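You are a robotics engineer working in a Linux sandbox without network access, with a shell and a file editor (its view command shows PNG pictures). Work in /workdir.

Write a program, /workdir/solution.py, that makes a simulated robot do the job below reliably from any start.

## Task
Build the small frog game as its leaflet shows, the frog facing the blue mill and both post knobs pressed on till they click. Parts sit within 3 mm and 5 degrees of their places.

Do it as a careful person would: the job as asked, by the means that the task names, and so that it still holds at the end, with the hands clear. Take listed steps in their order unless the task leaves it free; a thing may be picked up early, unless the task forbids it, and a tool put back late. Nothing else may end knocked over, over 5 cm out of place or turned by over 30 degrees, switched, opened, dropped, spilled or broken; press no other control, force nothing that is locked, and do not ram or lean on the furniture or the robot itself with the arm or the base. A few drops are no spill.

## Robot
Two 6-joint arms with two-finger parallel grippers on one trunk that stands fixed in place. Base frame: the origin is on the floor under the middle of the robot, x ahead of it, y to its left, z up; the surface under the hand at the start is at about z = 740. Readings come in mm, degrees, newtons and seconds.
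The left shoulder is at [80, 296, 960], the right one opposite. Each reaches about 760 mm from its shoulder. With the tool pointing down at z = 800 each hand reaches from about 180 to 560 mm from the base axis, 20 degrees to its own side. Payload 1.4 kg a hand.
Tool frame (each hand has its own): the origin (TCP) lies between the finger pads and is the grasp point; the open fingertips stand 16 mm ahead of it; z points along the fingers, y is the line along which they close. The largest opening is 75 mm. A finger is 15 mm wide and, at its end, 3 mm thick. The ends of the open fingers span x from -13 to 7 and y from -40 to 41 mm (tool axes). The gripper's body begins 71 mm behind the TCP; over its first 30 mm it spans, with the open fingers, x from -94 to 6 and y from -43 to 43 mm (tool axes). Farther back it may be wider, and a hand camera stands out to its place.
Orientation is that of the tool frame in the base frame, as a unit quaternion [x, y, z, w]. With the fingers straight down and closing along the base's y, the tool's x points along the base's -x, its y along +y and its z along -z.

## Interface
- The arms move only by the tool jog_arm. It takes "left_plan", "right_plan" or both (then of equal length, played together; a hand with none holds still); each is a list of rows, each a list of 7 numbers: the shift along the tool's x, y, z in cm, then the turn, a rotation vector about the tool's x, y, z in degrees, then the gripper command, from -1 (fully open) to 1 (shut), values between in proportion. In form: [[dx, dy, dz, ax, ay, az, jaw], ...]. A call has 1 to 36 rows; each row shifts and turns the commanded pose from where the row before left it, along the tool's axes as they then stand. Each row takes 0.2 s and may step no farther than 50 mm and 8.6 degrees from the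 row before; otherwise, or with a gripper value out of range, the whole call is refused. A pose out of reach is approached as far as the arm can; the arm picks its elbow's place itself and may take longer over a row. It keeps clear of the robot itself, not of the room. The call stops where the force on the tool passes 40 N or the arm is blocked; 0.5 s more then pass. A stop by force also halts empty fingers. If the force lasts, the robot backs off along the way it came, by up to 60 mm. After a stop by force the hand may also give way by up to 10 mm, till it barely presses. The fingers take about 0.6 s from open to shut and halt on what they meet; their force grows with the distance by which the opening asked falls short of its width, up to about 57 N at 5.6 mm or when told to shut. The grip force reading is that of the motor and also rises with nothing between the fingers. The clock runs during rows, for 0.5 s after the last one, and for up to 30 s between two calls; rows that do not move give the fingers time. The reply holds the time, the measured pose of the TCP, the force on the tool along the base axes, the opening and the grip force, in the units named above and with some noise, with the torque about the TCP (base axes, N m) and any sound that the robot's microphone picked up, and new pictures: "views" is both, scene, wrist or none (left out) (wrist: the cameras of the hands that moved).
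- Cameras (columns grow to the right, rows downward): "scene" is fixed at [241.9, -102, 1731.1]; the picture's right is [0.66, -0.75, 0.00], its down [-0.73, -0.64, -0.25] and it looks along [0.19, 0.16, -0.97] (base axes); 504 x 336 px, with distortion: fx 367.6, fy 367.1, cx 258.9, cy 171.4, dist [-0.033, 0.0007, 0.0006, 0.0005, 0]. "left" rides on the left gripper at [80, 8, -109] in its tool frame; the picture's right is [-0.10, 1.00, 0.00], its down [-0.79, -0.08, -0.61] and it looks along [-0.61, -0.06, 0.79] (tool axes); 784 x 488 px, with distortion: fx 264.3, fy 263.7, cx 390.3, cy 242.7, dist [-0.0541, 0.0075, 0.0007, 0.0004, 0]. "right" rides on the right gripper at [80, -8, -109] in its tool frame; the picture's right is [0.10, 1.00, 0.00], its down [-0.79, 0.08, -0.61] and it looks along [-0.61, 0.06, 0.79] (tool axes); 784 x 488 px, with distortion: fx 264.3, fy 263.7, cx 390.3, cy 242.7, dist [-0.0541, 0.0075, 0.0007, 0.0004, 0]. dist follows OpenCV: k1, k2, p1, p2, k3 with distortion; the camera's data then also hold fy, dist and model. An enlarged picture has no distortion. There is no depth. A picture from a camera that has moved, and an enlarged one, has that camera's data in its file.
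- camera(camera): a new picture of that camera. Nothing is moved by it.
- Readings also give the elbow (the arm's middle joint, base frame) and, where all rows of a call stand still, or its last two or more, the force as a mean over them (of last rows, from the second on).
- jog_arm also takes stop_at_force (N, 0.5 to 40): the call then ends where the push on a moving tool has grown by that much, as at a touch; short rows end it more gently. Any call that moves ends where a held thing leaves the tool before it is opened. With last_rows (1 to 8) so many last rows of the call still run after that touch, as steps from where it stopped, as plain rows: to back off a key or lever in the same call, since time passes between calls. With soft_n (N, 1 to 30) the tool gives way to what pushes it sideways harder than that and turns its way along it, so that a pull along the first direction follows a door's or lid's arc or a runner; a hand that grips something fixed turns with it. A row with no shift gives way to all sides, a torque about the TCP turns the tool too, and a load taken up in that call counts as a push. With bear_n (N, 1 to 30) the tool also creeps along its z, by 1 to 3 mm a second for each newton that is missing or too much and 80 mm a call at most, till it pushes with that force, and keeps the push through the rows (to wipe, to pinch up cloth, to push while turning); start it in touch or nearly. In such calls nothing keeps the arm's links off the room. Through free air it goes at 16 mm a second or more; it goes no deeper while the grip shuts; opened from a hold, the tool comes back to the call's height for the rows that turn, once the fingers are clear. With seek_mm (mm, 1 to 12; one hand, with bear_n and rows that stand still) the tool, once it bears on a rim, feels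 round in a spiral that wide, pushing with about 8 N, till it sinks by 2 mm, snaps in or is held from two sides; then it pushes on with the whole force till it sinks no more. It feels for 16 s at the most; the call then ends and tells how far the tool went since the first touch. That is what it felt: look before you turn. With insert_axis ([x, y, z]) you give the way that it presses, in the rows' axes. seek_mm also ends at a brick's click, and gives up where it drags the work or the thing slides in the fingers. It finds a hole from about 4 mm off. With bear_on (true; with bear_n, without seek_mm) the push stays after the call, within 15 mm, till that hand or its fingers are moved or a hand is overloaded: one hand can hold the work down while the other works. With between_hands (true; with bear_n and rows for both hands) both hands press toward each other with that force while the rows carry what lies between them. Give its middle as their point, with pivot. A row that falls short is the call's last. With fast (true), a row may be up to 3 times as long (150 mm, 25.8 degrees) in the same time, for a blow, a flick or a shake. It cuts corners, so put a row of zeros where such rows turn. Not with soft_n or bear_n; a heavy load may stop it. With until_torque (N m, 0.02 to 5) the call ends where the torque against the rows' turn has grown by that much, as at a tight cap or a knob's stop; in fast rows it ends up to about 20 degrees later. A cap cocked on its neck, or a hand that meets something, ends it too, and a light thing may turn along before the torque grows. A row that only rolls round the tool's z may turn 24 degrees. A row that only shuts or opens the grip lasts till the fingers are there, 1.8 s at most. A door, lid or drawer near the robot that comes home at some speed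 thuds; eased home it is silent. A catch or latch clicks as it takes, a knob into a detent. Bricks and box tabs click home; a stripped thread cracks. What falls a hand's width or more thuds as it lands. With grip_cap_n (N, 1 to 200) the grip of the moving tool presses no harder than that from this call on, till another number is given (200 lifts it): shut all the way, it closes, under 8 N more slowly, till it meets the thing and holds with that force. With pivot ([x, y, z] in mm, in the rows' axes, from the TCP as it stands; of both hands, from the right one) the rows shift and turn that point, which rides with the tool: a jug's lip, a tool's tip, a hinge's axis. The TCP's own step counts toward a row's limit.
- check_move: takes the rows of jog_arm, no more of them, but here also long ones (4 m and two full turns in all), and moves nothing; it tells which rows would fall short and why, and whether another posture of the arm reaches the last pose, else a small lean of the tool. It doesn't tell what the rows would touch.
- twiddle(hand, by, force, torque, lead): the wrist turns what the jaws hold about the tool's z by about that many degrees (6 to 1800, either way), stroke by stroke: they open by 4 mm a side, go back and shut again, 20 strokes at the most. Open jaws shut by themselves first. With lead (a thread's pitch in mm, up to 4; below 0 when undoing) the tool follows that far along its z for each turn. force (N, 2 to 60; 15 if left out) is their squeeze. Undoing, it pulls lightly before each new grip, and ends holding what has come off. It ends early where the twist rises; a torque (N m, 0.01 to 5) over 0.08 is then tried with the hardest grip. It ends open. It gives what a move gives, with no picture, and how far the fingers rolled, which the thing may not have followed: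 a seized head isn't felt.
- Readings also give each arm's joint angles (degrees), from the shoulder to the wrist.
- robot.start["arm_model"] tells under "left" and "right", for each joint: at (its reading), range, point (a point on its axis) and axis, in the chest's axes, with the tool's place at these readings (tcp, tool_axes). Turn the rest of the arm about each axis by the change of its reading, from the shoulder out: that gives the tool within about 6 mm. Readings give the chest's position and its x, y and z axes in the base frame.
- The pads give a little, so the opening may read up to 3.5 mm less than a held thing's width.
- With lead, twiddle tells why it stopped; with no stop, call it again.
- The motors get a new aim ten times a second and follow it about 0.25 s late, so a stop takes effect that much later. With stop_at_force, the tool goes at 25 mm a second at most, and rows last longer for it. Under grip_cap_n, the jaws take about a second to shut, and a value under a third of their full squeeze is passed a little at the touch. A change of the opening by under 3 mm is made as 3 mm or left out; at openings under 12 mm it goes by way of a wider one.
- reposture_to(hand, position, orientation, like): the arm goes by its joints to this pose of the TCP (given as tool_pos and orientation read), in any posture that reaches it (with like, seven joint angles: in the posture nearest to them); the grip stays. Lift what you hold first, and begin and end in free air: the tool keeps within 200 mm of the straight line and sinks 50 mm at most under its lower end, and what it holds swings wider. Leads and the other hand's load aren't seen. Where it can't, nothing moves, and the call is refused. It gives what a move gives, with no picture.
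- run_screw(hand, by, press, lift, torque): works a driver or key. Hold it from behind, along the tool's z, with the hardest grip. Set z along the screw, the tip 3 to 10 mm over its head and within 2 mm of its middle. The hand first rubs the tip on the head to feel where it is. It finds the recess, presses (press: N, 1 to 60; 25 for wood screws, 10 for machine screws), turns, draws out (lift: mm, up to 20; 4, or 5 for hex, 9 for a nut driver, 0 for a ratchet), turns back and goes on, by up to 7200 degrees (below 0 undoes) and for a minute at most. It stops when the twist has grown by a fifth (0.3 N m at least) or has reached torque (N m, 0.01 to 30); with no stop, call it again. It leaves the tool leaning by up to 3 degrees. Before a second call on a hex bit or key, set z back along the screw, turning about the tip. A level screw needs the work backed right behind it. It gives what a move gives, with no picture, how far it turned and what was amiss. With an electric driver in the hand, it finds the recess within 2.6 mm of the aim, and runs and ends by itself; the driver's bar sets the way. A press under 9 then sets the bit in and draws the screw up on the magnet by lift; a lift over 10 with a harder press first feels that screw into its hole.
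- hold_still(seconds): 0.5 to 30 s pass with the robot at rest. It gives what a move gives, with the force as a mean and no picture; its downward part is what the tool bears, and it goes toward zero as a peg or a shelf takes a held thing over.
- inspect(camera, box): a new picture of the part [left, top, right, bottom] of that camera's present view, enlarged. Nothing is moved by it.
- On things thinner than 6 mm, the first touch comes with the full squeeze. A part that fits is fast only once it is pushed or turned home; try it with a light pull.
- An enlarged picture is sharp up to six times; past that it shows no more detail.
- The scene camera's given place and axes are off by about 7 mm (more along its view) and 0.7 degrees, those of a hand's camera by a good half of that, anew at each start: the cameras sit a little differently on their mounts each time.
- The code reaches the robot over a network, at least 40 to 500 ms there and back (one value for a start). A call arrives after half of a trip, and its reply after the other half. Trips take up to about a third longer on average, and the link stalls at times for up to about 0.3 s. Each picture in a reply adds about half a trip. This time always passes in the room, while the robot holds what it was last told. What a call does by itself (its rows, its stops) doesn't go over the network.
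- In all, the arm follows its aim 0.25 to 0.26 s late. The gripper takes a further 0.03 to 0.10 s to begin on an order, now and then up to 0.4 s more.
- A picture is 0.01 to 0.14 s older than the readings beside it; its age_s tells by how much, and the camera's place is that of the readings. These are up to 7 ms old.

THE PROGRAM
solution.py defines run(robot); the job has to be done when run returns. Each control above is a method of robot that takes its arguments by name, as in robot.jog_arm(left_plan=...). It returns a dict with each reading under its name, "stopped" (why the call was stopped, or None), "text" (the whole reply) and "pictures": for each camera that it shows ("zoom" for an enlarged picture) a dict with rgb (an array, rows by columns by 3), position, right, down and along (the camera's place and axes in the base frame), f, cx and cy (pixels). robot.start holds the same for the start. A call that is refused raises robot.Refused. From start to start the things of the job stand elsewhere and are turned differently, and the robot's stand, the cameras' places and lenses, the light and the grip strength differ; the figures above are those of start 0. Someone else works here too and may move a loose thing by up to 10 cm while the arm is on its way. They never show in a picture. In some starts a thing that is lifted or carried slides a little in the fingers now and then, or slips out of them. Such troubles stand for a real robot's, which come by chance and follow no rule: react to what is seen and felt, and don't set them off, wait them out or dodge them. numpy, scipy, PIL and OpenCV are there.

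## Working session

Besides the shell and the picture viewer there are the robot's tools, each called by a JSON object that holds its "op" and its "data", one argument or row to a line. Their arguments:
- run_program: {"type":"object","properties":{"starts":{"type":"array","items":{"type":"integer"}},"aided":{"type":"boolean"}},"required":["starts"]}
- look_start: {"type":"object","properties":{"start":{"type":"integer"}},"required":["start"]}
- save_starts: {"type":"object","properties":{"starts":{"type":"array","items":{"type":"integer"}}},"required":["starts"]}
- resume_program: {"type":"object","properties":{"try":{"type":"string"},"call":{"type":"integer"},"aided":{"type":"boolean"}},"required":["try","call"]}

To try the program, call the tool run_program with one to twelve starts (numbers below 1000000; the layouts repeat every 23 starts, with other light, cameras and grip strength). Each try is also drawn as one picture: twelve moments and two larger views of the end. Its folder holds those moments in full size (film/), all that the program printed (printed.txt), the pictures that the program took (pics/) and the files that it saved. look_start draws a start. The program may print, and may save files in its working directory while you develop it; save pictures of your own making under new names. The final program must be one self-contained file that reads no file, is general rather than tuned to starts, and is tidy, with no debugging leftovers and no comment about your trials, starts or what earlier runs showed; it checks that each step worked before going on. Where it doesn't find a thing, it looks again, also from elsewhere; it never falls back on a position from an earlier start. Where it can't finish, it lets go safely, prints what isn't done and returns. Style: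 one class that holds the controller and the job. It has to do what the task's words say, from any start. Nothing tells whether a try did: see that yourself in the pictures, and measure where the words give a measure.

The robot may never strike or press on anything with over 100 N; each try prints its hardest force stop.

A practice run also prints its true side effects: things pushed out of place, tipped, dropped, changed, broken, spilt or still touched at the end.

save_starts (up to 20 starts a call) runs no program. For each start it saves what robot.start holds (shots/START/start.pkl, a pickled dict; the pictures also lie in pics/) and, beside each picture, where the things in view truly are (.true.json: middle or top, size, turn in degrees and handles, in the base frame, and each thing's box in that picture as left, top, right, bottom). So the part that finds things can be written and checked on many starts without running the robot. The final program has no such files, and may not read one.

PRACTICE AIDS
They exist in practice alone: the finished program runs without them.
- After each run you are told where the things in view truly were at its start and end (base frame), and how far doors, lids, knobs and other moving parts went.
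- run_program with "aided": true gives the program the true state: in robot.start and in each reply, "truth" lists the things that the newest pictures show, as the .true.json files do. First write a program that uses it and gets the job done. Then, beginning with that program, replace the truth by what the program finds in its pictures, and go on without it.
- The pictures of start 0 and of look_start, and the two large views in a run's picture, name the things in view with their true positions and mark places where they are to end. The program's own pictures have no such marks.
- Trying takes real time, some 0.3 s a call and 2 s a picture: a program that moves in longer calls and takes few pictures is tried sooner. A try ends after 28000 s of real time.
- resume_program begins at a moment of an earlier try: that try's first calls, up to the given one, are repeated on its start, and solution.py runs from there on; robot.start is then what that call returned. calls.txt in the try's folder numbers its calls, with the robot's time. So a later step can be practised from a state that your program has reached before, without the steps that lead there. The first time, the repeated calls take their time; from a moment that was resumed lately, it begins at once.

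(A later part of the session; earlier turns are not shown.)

View /workdir/pics/b.png

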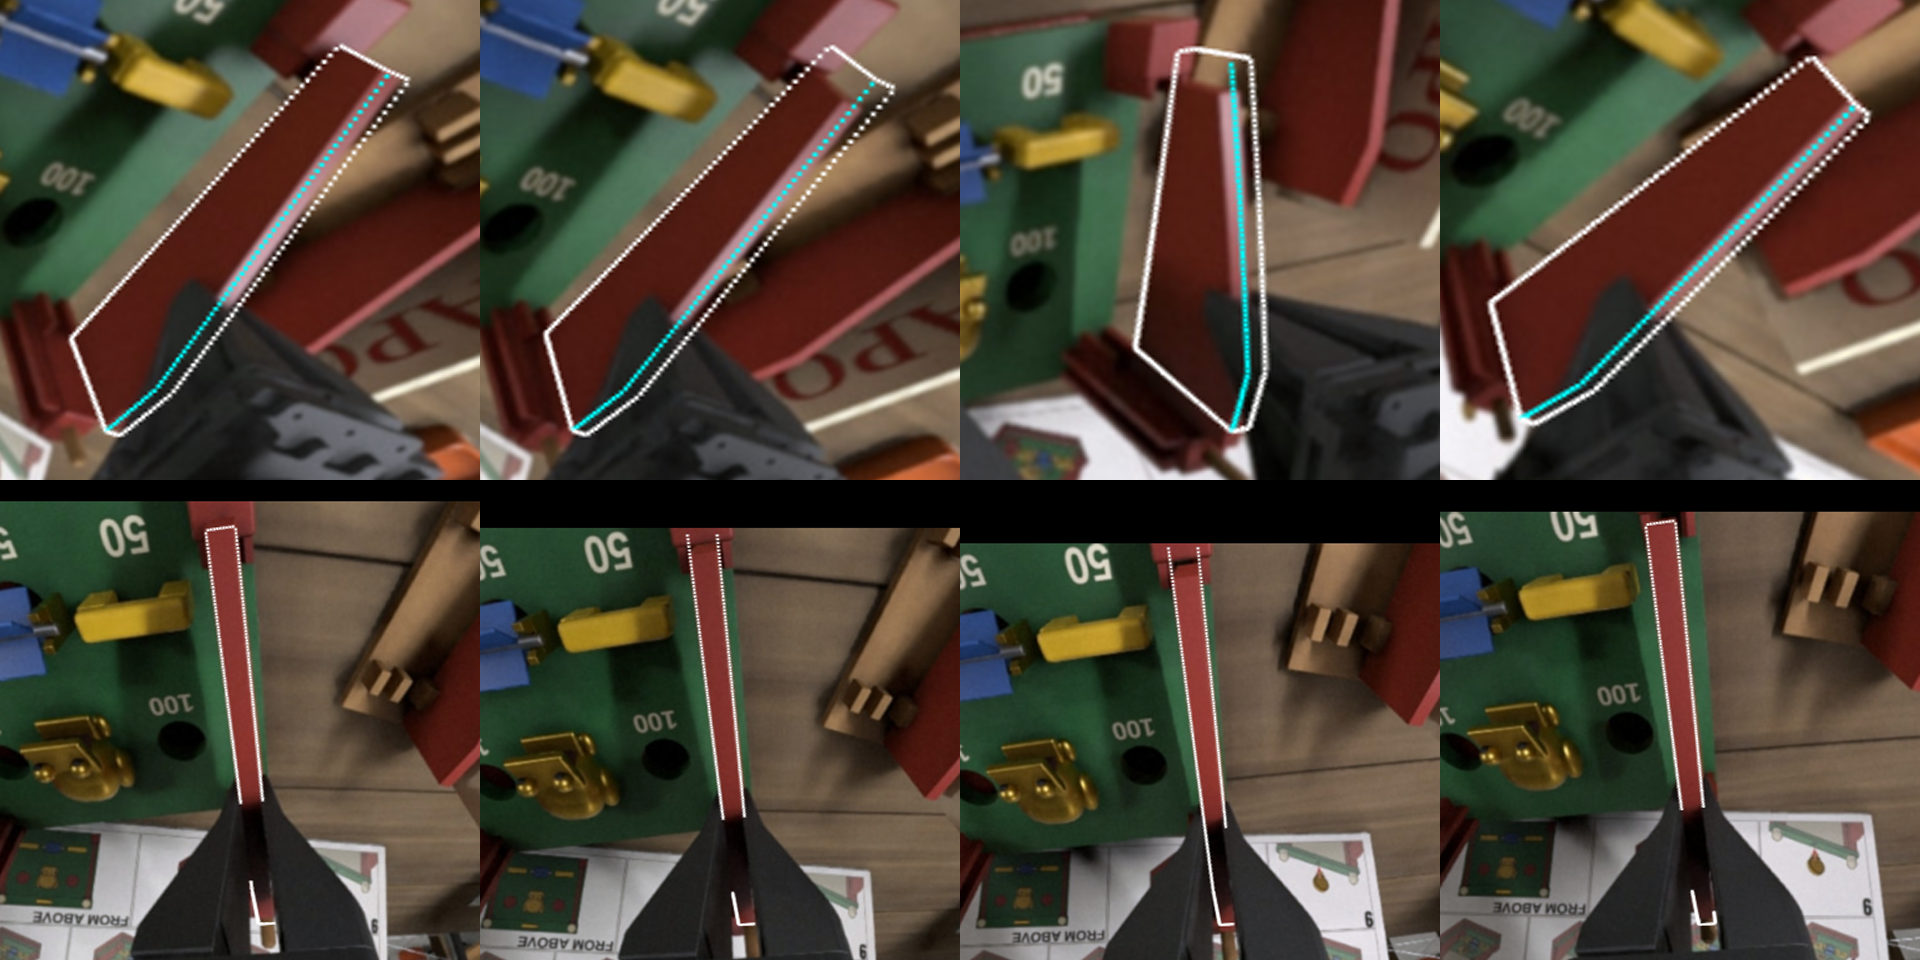

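```bash
cd /workdir && wc -l src/*.py && cat src/j_hands.py
```

```text
    95 src/a_math.py
   176 src/b_shapes.py
   238 src/c_kit.py
   196 src/d_vision.py
   124 src/e_arm.py
   247 src/f_find.py
   453 src/g_robot.py
   147 src/h_map.py
   187 src/i_plan.py
   412 src/j_hands.py
   106 src/k_job.py
     2 src/l_run.py
  2383 total
    # ------------------------------------------------------------ taking and putting

    def approach(self, arm, goal, gap=None):
        """Goes to where the goal can be looked at from a safe distance, with the fingers at that gap.

        Returns the view from there, and the base's pose as that view has it.
        """
        self.park(arm.other)
        if gap is not None and self.room_on(arm, arm.joints[None], gap)[0] > 12:
            self.set_gap(arm, gap)
            gap = None
        inward = unit((SHOULDER[arm.name] - goal[:3, 3]) * (1, 1, 0))
        stands = self.joints(arm, np.array([pose(up * Z + back * inward) @ goal for up, back in (
            (70, 15), (70, 45), (45, 10), (45, 35), (70, 80), (25, 5), (25, 25), (100, 120), (10, 10))]))
        stands = stands[leeway(arm.name, stands) > 2]
        stands = stands[self.room_on(arm, stands, gap) > 9] if len(stands) else stands
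        self.travel(arm, stands[0] if len(stands) else self.joints(arm, goal))
        if gap is not None:
            self.set_gap(arm, gap)
        view, before = self.see(arm), self.base.pose
        base = self.base_in(view) if self.base_shows(view) > 60 else None
        if self.base.pose is not before:
            raise Trouble("the base has been moved")
        return view, before if base is None else base

    def close_views(self, arm, thing, wide=None):
        """Views that show the part well from where the arm stands; a wide view from there may do."""
        if thing.model.radius < 50:
            return [self.zoom(arm, carry(thing.pose, thing.model.middle), thing.model.radius + 12)]
        return [wide or self.see(arm)]

    def confirm(self, thing, views, slack, least=0.17):
        """Refines the part's pose on the views, unless it is hidden in the last one.

        If that shows less than the least share of its outline, it is taken off the map.
        """
        model, sights = thing.model, [self.sight(view, thing) for view in views]
        if fit(model, thing.pose, sights[-1:], 0, STANDING).points < 30:
            return
        starts = [thing.pose] + ([shifted_to_match(views[-1], model, thing.pose, slack * views[-1].focal[0] / 150)] if slack > 6 else [])
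        result = best_fit(model, starts, sights, slack, STANDING, 800, True)
        if len(views) > 1 and result.share < 0.75:
            result = unless_beaten(result, 1.15, model, [result.pose @ twin for twin in model.twins], sights, 5, STANDING, 800, True)
        last = fit(model, result.pose, sights[-1:], 1, STANDING)
        print("confirm", thing.kind, round(result.share, 2), round(last.share, 2), result.points, offset(thing.pose, result.pose))  # DEV
        if last.share < max(least, 0.5 * result.share) and last.points > 25:
            self.lose(thing, "is not where it was")
        before, thing.pose = thing.pose, result.pose
        if max(np.array(apart(*(at @ pose(model.middle) for at in (before, thing.pose)))) / (12, 10)) > 1:
            raise Trouble("the %s does not lie as it seemed to" % thing.kind)

    def pick(self, move):
        """Grips the part and lifts it free."""
        arm, thing, grip = move.arm, move.thing, move.grip
        thing.pose = move.start
        wide, _ = self.approach(arm, thing.pose @ grip.pose @ BACK, opening_for(grip.width))
        views = self.close_views(arm, thing, wide)
        self.confirm(thing, views, 9)
        self.travel(arm, self.joints(arm, thing.pose @ grip.pose @ BACK))
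        views += self.close_views(arm, thing)
        self.confirm(thing, views, 6)
        goal = thing.pose @ grip.pose
        self.home_in(arm, goal @ pose(-16 * Z), goal[:3, 2], [0 * Z], 2.0)
        if thing.model.radius < 50:
            self.confirm(thing, views + self.close_views(arm, thing), 4)
            goal = thing.pose @ grip.pose
        self.home_in(arm, goal, goal[:3, 2], [0 * Z], 1.8)
        miss = apart(self.tool(arm), goal)[0]  # DEV
        at = inverse(self.tool(arm)) @ thing.pose
        self.set_gap(arm, 0)
        print("gripped", thing.kind, grip.width, arm.gap, round(miss, 1))  # DEV
        if arm.gap < (0.6 if thing.kind == "mill" else 3) or grip.square and not -2.2 - min(self.setbacks, 2) < arm.gap - grip.width < 6:
            self.set_gap(arm, opening_for(grip.width))
            self.glide(arm, [goal @ BACK])
            self.lose(thing, "was not between the fingers as it should be")
        rise = self.rise(thing)
        arm.held, arm.grip, arm.width, thing.seat = thing, at, max(arm.gap + 2, grip.width * grip.square), None
        arm.guesses, arm.unsure = [squared(at, grip), at], not grip.square
        holder = next((other for other in self.things if other.kind == "board holder" and gap_between(thing, other) < 3), None)
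        if holder and "board" in thing.kind and thing.pose[2, 2] > 0.95:
            self.unslot(arm, holder)
        elif not self.glide(arm, [raised(self.tool(arm), rise)]):
            raise Trouble("the %s does not come free" % thing.kind)
        self.check_grip(arm)

    def unslot(self, arm, holder):
        """Draws the held board out of its holder. If it jams so that the holder comes along, it is tried with another lean."""
        staying = [holder] + [thing for thing in self.loose("side board", "back board") if thing is not arm.held and gap_between(thing, holder) < 3]

        def support(view, height):
            """How well the view shows what is to stay at that height over its place."""
            world = self.sight(view, *staying)[2] + [(thing.model, raised(thing.pose, height)) for thing in staying]
            results = [fit(model, at, [(view, view.camera, [other for other in world if other[1] is not at])], 7, (5, 5))
                       for model, at in world[-len(staying):]]
            return sum(result.score * result.share for result in results)

        tool = self.tool(arm)
        board = tool @ arm.guesses[0]
        inward = board[:3, 1] * (1 if board[:3, 1] @ (holder.pose[:3, 3] - board[:3, 3]) > 0 else -1)
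        hinge = pose(carry(board, 9 * Z))
        for lean in (1.5, 4, -1.5):
            upright = hinge @ spin(unit(np.cross(Z, inward)) * (lean + np.degrees(np.arcsin(inward[2])))) @ inverse(hinge) @ tool
            if self.glide(arm, [upright, raised(upright, 30)]):
                view = self.see(arm)
                print("  unslot", lean, round(np.degrees(inward[2]), 1), round(support(view, 0)), round(support(view, 24)))  # DEV
                if support(view, 24) < 1.5 * support(view, 0) + 10:
                    return
            self.glide(arm, [upright], 4)
        raise Trouble("the %s does not come out of its holder" % self.let_go(arm).kind)

    def check_grip(self, arm, views=None):
        """Measures how the part lies in the hand: as it was taken, or slid or swung between the pads if that fits better.

        The hand's own camera hardly sees such a slide: with it alone that has to fit far better, and leaves the arm unsure.
        """
        thing, model, tool = arm.held, arm.held.model, self.tool(arm)
        if arm.gap < np.clip(arm.width - 4, 0.5, 3.5):
            self.lose(thing, "has slipped out of the fingers")
        sights = [self.sight(view, thing) for view in views or self.close_views(arm, thing)]
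        axes, middle, alone = block_diag(tool[:3, :3], tool[:3, :3]), pose(model.middle), len(sights) == 1
        doubt, free = (axes @ np.diag(np.array([mm, 1.2, mm, 2.5, angle, 2.5]) ** -2) @ axes.T for mm, angle in ((2.5, 3), (5, 12)))
        pads, steps, how = tool @ PADS, np.diag([2 if alone else 4, 2, 4, 4, 5, 3]), (sights, 3, doubt, 900, True)
        taken = best_fit(model, tool @ np.array(arm.guesses + [arm.grip] * (not alone)), *how)
        taken = hopped(taken, pads, steps[[0, 1, 3, 5]] if alone else steps, model, *how)
        starts = [tool @ arm.grip] if arm.unsure else []
        if taken.share < 0.7:
            ray = unit(carry(taken.pose, model.middle) - sights[-1][1][:3, 3])
            depths = (-5, 0, 5) if model.radius < 50 else (0,)
            starts += [pose(mm * ray) @ pads @ spin(angle * Y) @ inverse(pads) @ taken.pose for mm in depths for angle in (-14, -7, 0, 7, 14)]
            starts += [taken.pose @ twin for twin in model.twins]
        if taken.share < 0.5:
            swings = (12, 26) if model.radius > 50 and alone else (12, 26, 42, 60)
            slips = [spin(side * angle * Y) for angle in swings for side in (1, -1)] + list(pose(7 * np.array([0 * X, X, -X, Z])))
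            starts.append(best_fit(model, pads @ np.array(slips) @ inverse(PADS) @ arm.guesses[0], sights, 7, free, 400, True).pose)
        best = unless_beaten(taken, 1.25 if alone else 1.1, model, starts, *how)
        if best is not taken and not alone:
            best = hopped(best, pads, steps, model, *how)
        result = taken if alone and best.score * best.share < 2 * taken.score * taken.share else best
        print("  in hand", round(result.share, 2), result.points, offset(arm.grip @ middle, inverse(tool) @ result.pose @ middle), len(sights), *([] if best is taken else ["taken", round(taken.share, 2), taken.points, "other", round(best.share, 2), best.points, offset(inverse(tool) @ taken.pose @ middle, inverse(tool) @ best.pose @ middle)]))  # DEV
        arm.grip, thing.pose = inverse(tool) @ result.pose, result.pose
        arm.unsure |= best is not taken
        if not alone:
            arm.guesses = [arm.grip]

    def height(self, thing, goal):
        return (carry(thing.pose, thing.model.middle) - carry(goal, thing.model.middle))[2]

    def lower(self, arm, goal, height, step=3.0):
        """Aims the held part at so many mm over its goal; tells how high over it it has come."""
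        self.glide(arm, [raised(goal, height) @ inverse(arm.grip)], step)
        return self.height(arm.held, goal)

    def wiggle(self, arm, goal, height, circles):
        """Leads the held part, which bears on something, round circles so wide till it has sunk to that height over its goal.

        Tells how high over the goal it then is; infinitely, if it has come down beside it.
        """
        thing, middle = arm.held, pose(arm.held.model.middle)
        miss = offset(thing.pose @ middle, goal @ middle)
        for circle in circles:
            if -miss[2] < height or self.clicked or norm(miss[3:]) > 6 or arm.force[2] > 25 or arm.adrift:
                break
            step = np.r_[np.clip(0.7 * miss[:2], -2, 2), -1.5, np.clip(0.5 * miss[3:], -1, 1)]
            self.nudge(arm, step, carry(arm.grip, thing.model.middle), circle)
            miss = offset(thing.pose @ middle, goal @ middle)
            print("  wiggle", circle, -miss, arm.force, self.clicked)  # DEV
        return -miss[2] if norm(miss[:2]) < 8 else np.inf

    def press(self, arm, seat):
        """Presses the held knob straight down, harder and harder, till it clicks."""
        rest = arm.joints
        give = yielding(arm.name, self.tool(arm), carry(arm.held.pose, arm.held.model.middle), -Z)
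        try:
            for newtons in range(3, 43, 3):
                if self.clicked or arm.adrift or apart(self.tool(arm), self.tool(arm, rest))[1] > 7:
                    break
                self.play(arm, rest + np.outer((newtons - 1.5, newtons), give))
                print("  press", newtons, offset(self.tool(arm, rest), self.tool(arm)), arm.force, self.clicked)  # DEV
        finally:
            if self.clicked:
                self.pressed.add(seat)

    def let_go(self, arm):
        """Opens the fingers where the part stands and backs off from it."""
        thing, arm.held = arm.held, None
        tools = self.tool(arm) @ pose(np.outer((0, 0.5, 1), BACK[:3, 3]))
        gaps = [opening_for(arm.width, spare) for spare in SPARE]
        self.set_gap(arm, max(gaps, key=lambda gap: round(min(2, *self.hand_room(tools, gap, self.others(thing))))))
        self.glide(arm, [self.tool(arm) @ BACK])
        return thing

    def set_down(self, move):
        """Puts the held part on the table."""
        arm, goal = move.arm, move.goal
        self.approach(arm, raised(goal, 25) @ inverse(arm.grip))
        self.travel(arm, self.joints(arm, raised(goal, 25) @ inverse(arm.grip)))
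        self.check_grip(arm)
        self.home_in(arm, raised(goal, 8) @ inverse(arm.grip), -Z, carry(arm.grip, arm.held.model.corners), 2.0)
        height = self.lower(arm, goal, 3)
        for aim in np.arange(0.5, -10, -2.5):
            before, height = height, self.lower(arm, goal, aim)
            print("down", aim, round(height, 1), arm.force)  # DEV
            if before - height < 1 and height < 4 and height > aim + 1.5:
                break
        thing = self.let_go(arm)
        self.confirm(thing, self.close_views(arm, thing), 7, 0.3 if thing.kind == "frog" else 0.45)
        thing.pose = settled(thing.model, thing.pose)

    def watch(self, arm):
        """Takes the other arm to where it sees the base and, from the side, the held part. Returns that arm, or None."""
        other, thing = arm.other, arm.held
        joints = self.lookouts(other)
        points = np.vstack([carry(thing.pose, thing.model.corners), carry(self.base.pose, np.c_[square(0, 0, 180), [DECK] * 4])])
        quality, ways = self.seen_from(other, joints, points)
        gains = quality.mean(1) * ramp(np.abs(ways[:, :-4].mean(1) @ self.tool(arm)[:3, 1]), 0.2, 0.6)
        for lower in (0, thing.model.lift + HOVER):
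            gains *= room_between({other.name: joints, arm.name: self.joints(arm, raised(self.tool(arm), -lower))}) > 45
        best, back = np.argsort(-gains)[:30], inverse(self.tool(arm))
        for k in best:
            eye = self.camera(other, joints[k])[:3, 3]
            gains[k] *= 1 - hidden(gripper(round(arm.gap)), carry(back, eye), carry(back @ thing.pose, thing.model.skin[::9])).mean()
        gains[best] *= self.room_on(other, joints[best]) > 15
        k = best[gains[best].argmax()]
        print("watch", round(gains[k], 2), self.camera(other, joints[k])[:3, 3])  # DEV
        if gains[k] < 0.1 or self.route(other, joints[k]) is None:
            return None
        self.travel(other, joints[k])
        return other

    def sight_base(self, arm, thing, watcher, expected):
        """The base's pose as the arm's camera has it, most exactly near the part, and the views that show the part best.

        Where the hand hides most of the base, what shows has to bear out the expected pose.
        """
        wide = self.see(arm)
        close = self.close_views(arm, thing, wide)
        found = self.base_in(wide)
        model, sights = self.built([wide] + [view for view in close if view is not wide])
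        if found is not None and self.base_shows(wide) > 70:
            result = fit(model, found, sights, 2, (3, 1), 1500, True)
        else:
            result = fit(model, expected, sights, 4, (2, 0.4), 1500, True)
            print("  little base", found is None, self.base_shows(wide), round(result.share, 2), result.points, offset(expected, result.pose))  # DEV
            if result.share < 0.2:
                raise Trouble("the base is not in sight")
        side = watcher and self.see(watcher)
        seen = side and self.find_base(side)
        if seen is not None:
            close = [tied(view, seen, result.pose) for view in self.close_views(watcher, thing, side)] + close
        return result.pose, close

    def seat(self, move):
        """Lines the held part up over its seat and lowers it into it. A side board comes up to the tall post from the front."""
        arm, thing, model = move.arm, move.thing, move.thing.model

        def hover(base, more=0):
            return raised(base @ move.goal, model.lift + HOVER + more) @ inverse(arm.grip)

        fronts = [pose(-mm * Y) for mm in ((14, 9, 5) if thing.kind == "side board" else ())]
        front = next((at for at in fronts if leeway(arm.name, self.joints(arm, hover(self.base.pose @ at, 3))) > 1), np.eye(4))
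        wide, seen = self.approach(arm, hover(self.base.pose @ front, 3))
        self.check_grip(arm, self.close_views(arm, thing, wide))
        self.travel(arm, self.joints(arm, hover(seen @ front, 3)))
        heights = carry(move.goal, model.corners)[:, 2]
        feet, watcher = model.corners[heights < heights.min() + 14], None
        for shift in [0 * X, 0 * X] + list(self.random.permutation([1.5 * X, -1.5 * X, 1.5 * Y, -1.5 * Y])[:2]):
            for _ in range(3):
                watcher = watcher or (self.watch(arm) if "board" in thing.kind or arm.unsure else None)
                seen, views = self.sight_base(arm, thing, watcher, seen)
                base = seen @ pose(shift)
                self.check_grip(arm, views)
                miss = norm((carry(thing.pose, feet) - carry(base @ move.goal, feet))[:, :2]).max()
                print("hover", thing.kind, offset(base @ move.goal, thing.pose), round(miss, 2))  # DEV
                if miss > 0.9:
                    self.home_in(arm, hover(base), -Z, carry(arm.grip, feet), 0.8)
                if miss < 3.5:
                    break
            if self.insert(arm, base @ move.goal, move.seat):
                self.relax(arm)
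                self.let_go(arm)
                thing.pose, thing.seat = self.base.pose @ move.goal, move.seat
                return self.check_seat(arm, thing, watcher, seen)
            self.glide(arm, [hover(base, 3)])
            arm.unsure = True
        raise Trouble("the %s does not go into its place" % thing.kind)

    def insert(self, arm, goal, seat):
        """Lowers the held part into its seat, wiggling it where it catches; a knob is pressed on till it clicks.

        Tells whether it is home. A board may be left to slide down the last bit.
        """
        kind, entered = arm.held.kind, arm.held.model.lift - 5
        self.clicked = False
        self.lower(arm, goal, entered - 4, 2.0)
        print("entered", offset(goal, arm.held.pose), arm.force)  # DEV
        if self.wiggle(arm, goal, entered, (4, 6, 7) if kind == "knob" else (4, 7, 10, 13)) > entered:
            return False
        self.lower(arm, goal, -3, 4.0)
        print("lowered", offset(goal, arm.held.pose), arm.force)  # DEV
        if kind != "knob":
            return self.wiggle(arm, goal, 1.2, (4, 6, 8, 8)) < (6 if "board" in kind else 2.5)
        if self.wiggle(arm, goal, 2.5, (3, 5)) < 4:
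            self.press(arm, seat)
        return seat in self.pressed

    def sits(self, thing, views):
        """The seated part's fit to the views, and whether that shows it well in its place. The mill is free to turn."""
        model, sights, middle = thing.model, [self.sight(view, thing) for view in views], pose(thing.model.middle)
        turns = spin(np.outer((0, 22, 45, 68) if thing.kind == "mill" else (0,), X))
        result = best_fit(model, thing.pose @ middle @ turns @ inverse(middle), sights, 4, (3, 4), 900)
        if result.share < 0.45:
            lifted = best_fit(model, [raised(thing.pose, model.lift * share) for share in (0.5, 1)], sights, 6, (6, 8), 900)
            result = lifted if lifted.score > 1.3 * result.score else result
        result.well = result.share > 0.25 and in_place(thing.kind, result.pose, thing.pose)
        print("sits", thing.kind, result.well, round(result.share, 2), result.points, offset(thing.pose @ middle, result.pose @ middle))  # DEV
        return result

    def check_seat(self, arm, thing, watcher, base):
        """Makes sure by sight that the part just let go sits in its place."""
        try:
            base, views = self.sight_base(arm, thing, watcher, base)
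            well = self.sits(thing, [tied(view, base, self.base.pose) for view in views]).well
        except Trouble:
            well = False
        if not well:
            self.verify([thing])

    def locked(self, thing):
        """Whether the seated part has clicked on or lies under another."""
        over = {"knob": "knob", "rail": "knob", "back board": "rail"}.get(thing.kind)
        return any(other.kind == over and other.seat is not None for other in self.things)

    def verify(self, things):
        """Looks at these seated parts from two sides. One that is out of its place is loose again, or lost."""
        things = [thing for thing in things if not self.locked(thing)]
        tops = [carry(thing.pose, thing.model.middle) + (thing.model.middle[2] + 3) * Z for thing in things]
        views = [[] for _ in things]
        for arm, quality in self.tour(np.array(tops), 2, most=4) if things else ():
            wide = self.see(arm)
            base = self.base_in(wide)
            for thing, seen in itertools.compress(zip(things, views), (quality > 0.15) & (base is not None)):
                seen += [tied(view, base, self.base.pose) for view in self.close_views(arm, thing, wide)]
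        for thing, seen in zip(things, views):
            result = self.sits(thing, seen) if seen else None
            if result and result.points > 40 and not result.well:
                if result.share < 0.25:
                    self.lose(thing, "is not in its place")
                thing.pose, thing.seat = result.pose, None
                raise Trouble("the %s does not sit right" % thing.kind)

    def stroke_for(self, goal):
        """How best to draw the base toward the robot and its goal, with the shut fingertips in a round hole of the deck.

        Returns the arm, its tool's pose on the base and the stroke's length, which is to turn the base by no more than 5 degrees.
        """
        options = []
        for hole, arm in itertools.product(ROUND_HOLES, self.arms.values()):
            here, there = (carry(at, (*hole, DECK)) for at in (self.base.pose, goal))
            lever = here[1] - self.base.pose[1, 3]
            leeway_left = 5 - np.sign(lever) * offset(goal, self.base.pose)[5]
            length = min(here[0] - there[0], np.radians(leeway_left) * (110 ** 2 + lever ** 2) / max(abs(lever), 12))
            tools = pose(here - 12 * Z, TURNS[TURNS[:, 2, 2] < -0.85]) @ pose(-15.5 * Z)
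            costs = sum(ease(arm.name, arm.errors, pose(-mm * X) @ tools, 40) for mm in (0, length)) + 8 * tools[:, 2, 2] - length / 3
            good = np.isfinite(costs) & (length > 4)
            if good.any():
                rooms = np.minimum(self.hand_room(raised(tools[good], 22), 0, self.things), 6 + self.hand_room(tools[good], 0, self.others(self.base)))
                options += [(cost, arm, tool, length) for cost, tool, room in zip(costs[good], tools[good], rooms) if room > 8]
        if not options:
            raise Trouble("no hand can get hold of the base")
        _, arm, tool, length = min(options, key=lambda option: option[0])
        return arm, inverse(self.base.pose) @ tool, length

    def drag(self, arm, length):
        """Draws the tool toward the robot against a steady load, by adding to the motors' aim what they lag."""
        start = self.tool(arm)
        give, extra = yielding(arm.name, start, start[:3, 3], -X), np.zeros(6)
        for _ in range(14 + int(length / 4)):
            done = start[0, 3] - self.tool(arm)[0, 3]
            print("pull", round(done, 1), offset(start, self.tool(arm)), arm.force)  # DEV
            if done > length - 2 or arm.adrift or arm.force[0] > 22:
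                break
            wanted = self.joints(arm, pose(-min(done + 8, length + 2) * X) @ start)
            self.play(arm, [wanted + extra])
            stuck = start[0, 3] - self.tool(arm)[0, 3] < done + 2
            extra += 0.7 * (wanted - arm.joints) + 0.8 * stuck * give
        self.relax(arm)

    def pull_base(self, length):
        """Draws the base so much nearer, stroke by stroke."""
        goal = pose(-length * X) @ self.base.pose
        for _ in range(3 + length // 12):
            arm, hook, stroke = self.stroke_for(goal)
            self.approach(arm, raised(self.base.pose @ hook, 34), 0)
            self.travel(arm, self.joints(arm, raised(self.base.pose @ hook, 34)))
            start = self.base_in(self.see(arm))
            if start is None:
                raise Trouble("the base is not in sight")
            self.home_in(arm, raised(start @ hook, 17), -Z, [0 * Z], 2)
            self.glide(arm, [start @ hook], 5)
            self.drag(arm, stroke + 11)
            self.glide(arm, [pose(6 * X) @ self.tool(arm), pose(6 * X + 34 * Z) @ self.tool(arm)])
            before = self.base.pose
            self.move_base(pose(-0.7 * stroke * X) @ before)
            end = self.find_base(self.see(arm))
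            if end is None:
                raise Trouble("the base is not in sight")
            self.move_base(levelled(end @ inverse(start) @ before))
            self.pulled += before[0, 3] - self.base.pose[0, 3]
            print("stroke", arm.name, round(stroke), offset(before, self.base.pose), offset(goal, self.base.pose))  # DEV
            if self.base.pose[0, 3] < goal[0, 3] + 8:
                return
        raise Trouble("the base does not come nearer")
```

```bash
cd /workdir && cat src/k_job.py src/l_run.py
```

```text
    # ------------------------------------------------------------ the job

    def to_do(self):
        """The kinds of the parts that are not yet in their places, in the leaflet's order."""
        seated = [thing.kind for thing in self.things if thing.seat is not None]
        return [kind for k, kind in enumerate(ORDER) if ORDER[:k + 1].count(kind) > seated.count(kind)]

    def put(self, thing, aside=False, coming=()):
        """Takes the held part to its seat, or else to the table."""
        move = self.plan(thing, aside, coming)
        if move is None:
            raise Trouble("there is nowhere to put the %s" % thing.kind)
        if move.seat is None:
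            self.set_down(move)
        else:
            self.seat(move)

    def fetch(self, things, aside=False, coming=()):
        """Takes the easiest of these parts and puts it where it has to go next."""
        moves = [move for move in (self.plan(thing, aside, coming) for thing in things) if move]
        if not moves:
            if self.setbacks % 3 == 1:
                self.lose(things[self.setbacks % len(things)], "cannot be got at as it seems to lie")
            raise Trouble("no hand can get at the %s" % things[0].kind)
        move = min(moves, key=lambda move: move.cost)
        self.pick(move)
        self.put(move.thing, aside, coming)

    def step(self):
        """Does the next thing that the job needs."""
        kind = self.to_do()[0]
        held = [arm.held for arm in self.arms.values() if arm.held]
        if held:
            self.put(held[0], held[0].kind != kind or self.setbacks > (2 if "board" in kind else 1))
        elif self.missing():
            self.search(self.lost_at)
            if self.missing():
                raise Trouble("not found: " + ", ".join(self.missing()))
        elif self.setbacks % 4 == 3 or not self.make_room(kind):
            self.fetch(self.loose(kind))

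    def make_room(self, kind):
        """Moves a part or the base, if this kind needs that or would shut in a later part. Tells whether it did."""
        length, in_the_way = self.pull_for(set(self.to_do()) if "board" in kind else {kind})
        if in_the_way:
            small = [thing for thing in in_the_way if thing.model.radius < 50]
            self.fetch(small or in_the_way, True, [Record(model=self.base.model, pose=pose(-(length + 8) * X) @ self.base.pose)])
        elif length:
            self.pull_base(length)
        else:
            thing = self.blocking(kind) or self.shut_in(kind)
            if thing is None:
                return False
            self.fetch([thing], True)
        return True

    def back_off(self):
        """Takes each hand that is close to something straight back or up, whichever gives it more room."""
        for arm in self.arms.values():
            tool = self.tool(arm)
            if self.room_on(arm, arm.joints[None])[0] < 8 or arm.adrift:
                goals = np.array([raised(tool, 25), raised(tool, 10)] + ([] if arm.held else [tool @ BACK, raised(tool @ BACK, 15)]))
                joints = self.joints(arm, goals)
                good = leeway(arm.name, joints) > -1
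                if good.any():
                    halves = self.joints(arm, between(tool, goals[good], 0.4))
                    self.glide(arm, [goals[good][(self.room_on(arm, joints[good]) + 2 * self.room_on(arm, halves)).argmax()]])

    def attempt(self, action, *arguments):
        """Does something that may fail; tells whether it worked."""
        try:
            action(*arguments)
            return True
        except (Trouble, self.robot.Refused) as trouble:
            print("Setback:", trouble)
            self.setbacks += 1
            return False

    def finish(self):
        """Puts down what a hand still holds and takes the hands clear."""
        for arm in self.arms.values():
            for _ in range(3):
                if arm.held:
                    self.attempt(self.back_off)
                    self.attempt(self.put, arm.held, True)
        for arm in self.arms.values():
            if not self.attempt(self.park, arm):
                self.attempt(self.back_off)
                self.attempt(self.park, arm)

    def build(self):
        """Builds the game, step by step, and looks it over; after a setback it tries again, in other ways."""
        mapped = any(self.attempt(lambda: self.take_stock(self.survey())) for _ in range(3))
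        self.setbacks, checked = 0, False
        for _ in range(100):
            left = len(self.to_do())
            if checked or not mapped or self.setbacks > 11:
                break
            if self.setbacks:
                self.attempt(self.back_off)
            if not left:
                checked = self.attempt(self.verify, [thing for thing in self.things if thing.seat is not None])
            elif self.attempt(self.step) and len(self.to_do()) < left:
                self.setbacks = 0
        self.finish()
        print("Not done: " + ", ".join(self.to_do()) if self.to_do() else "The game is built.")
def run(robot):
    FrogGame(robot).build()
```

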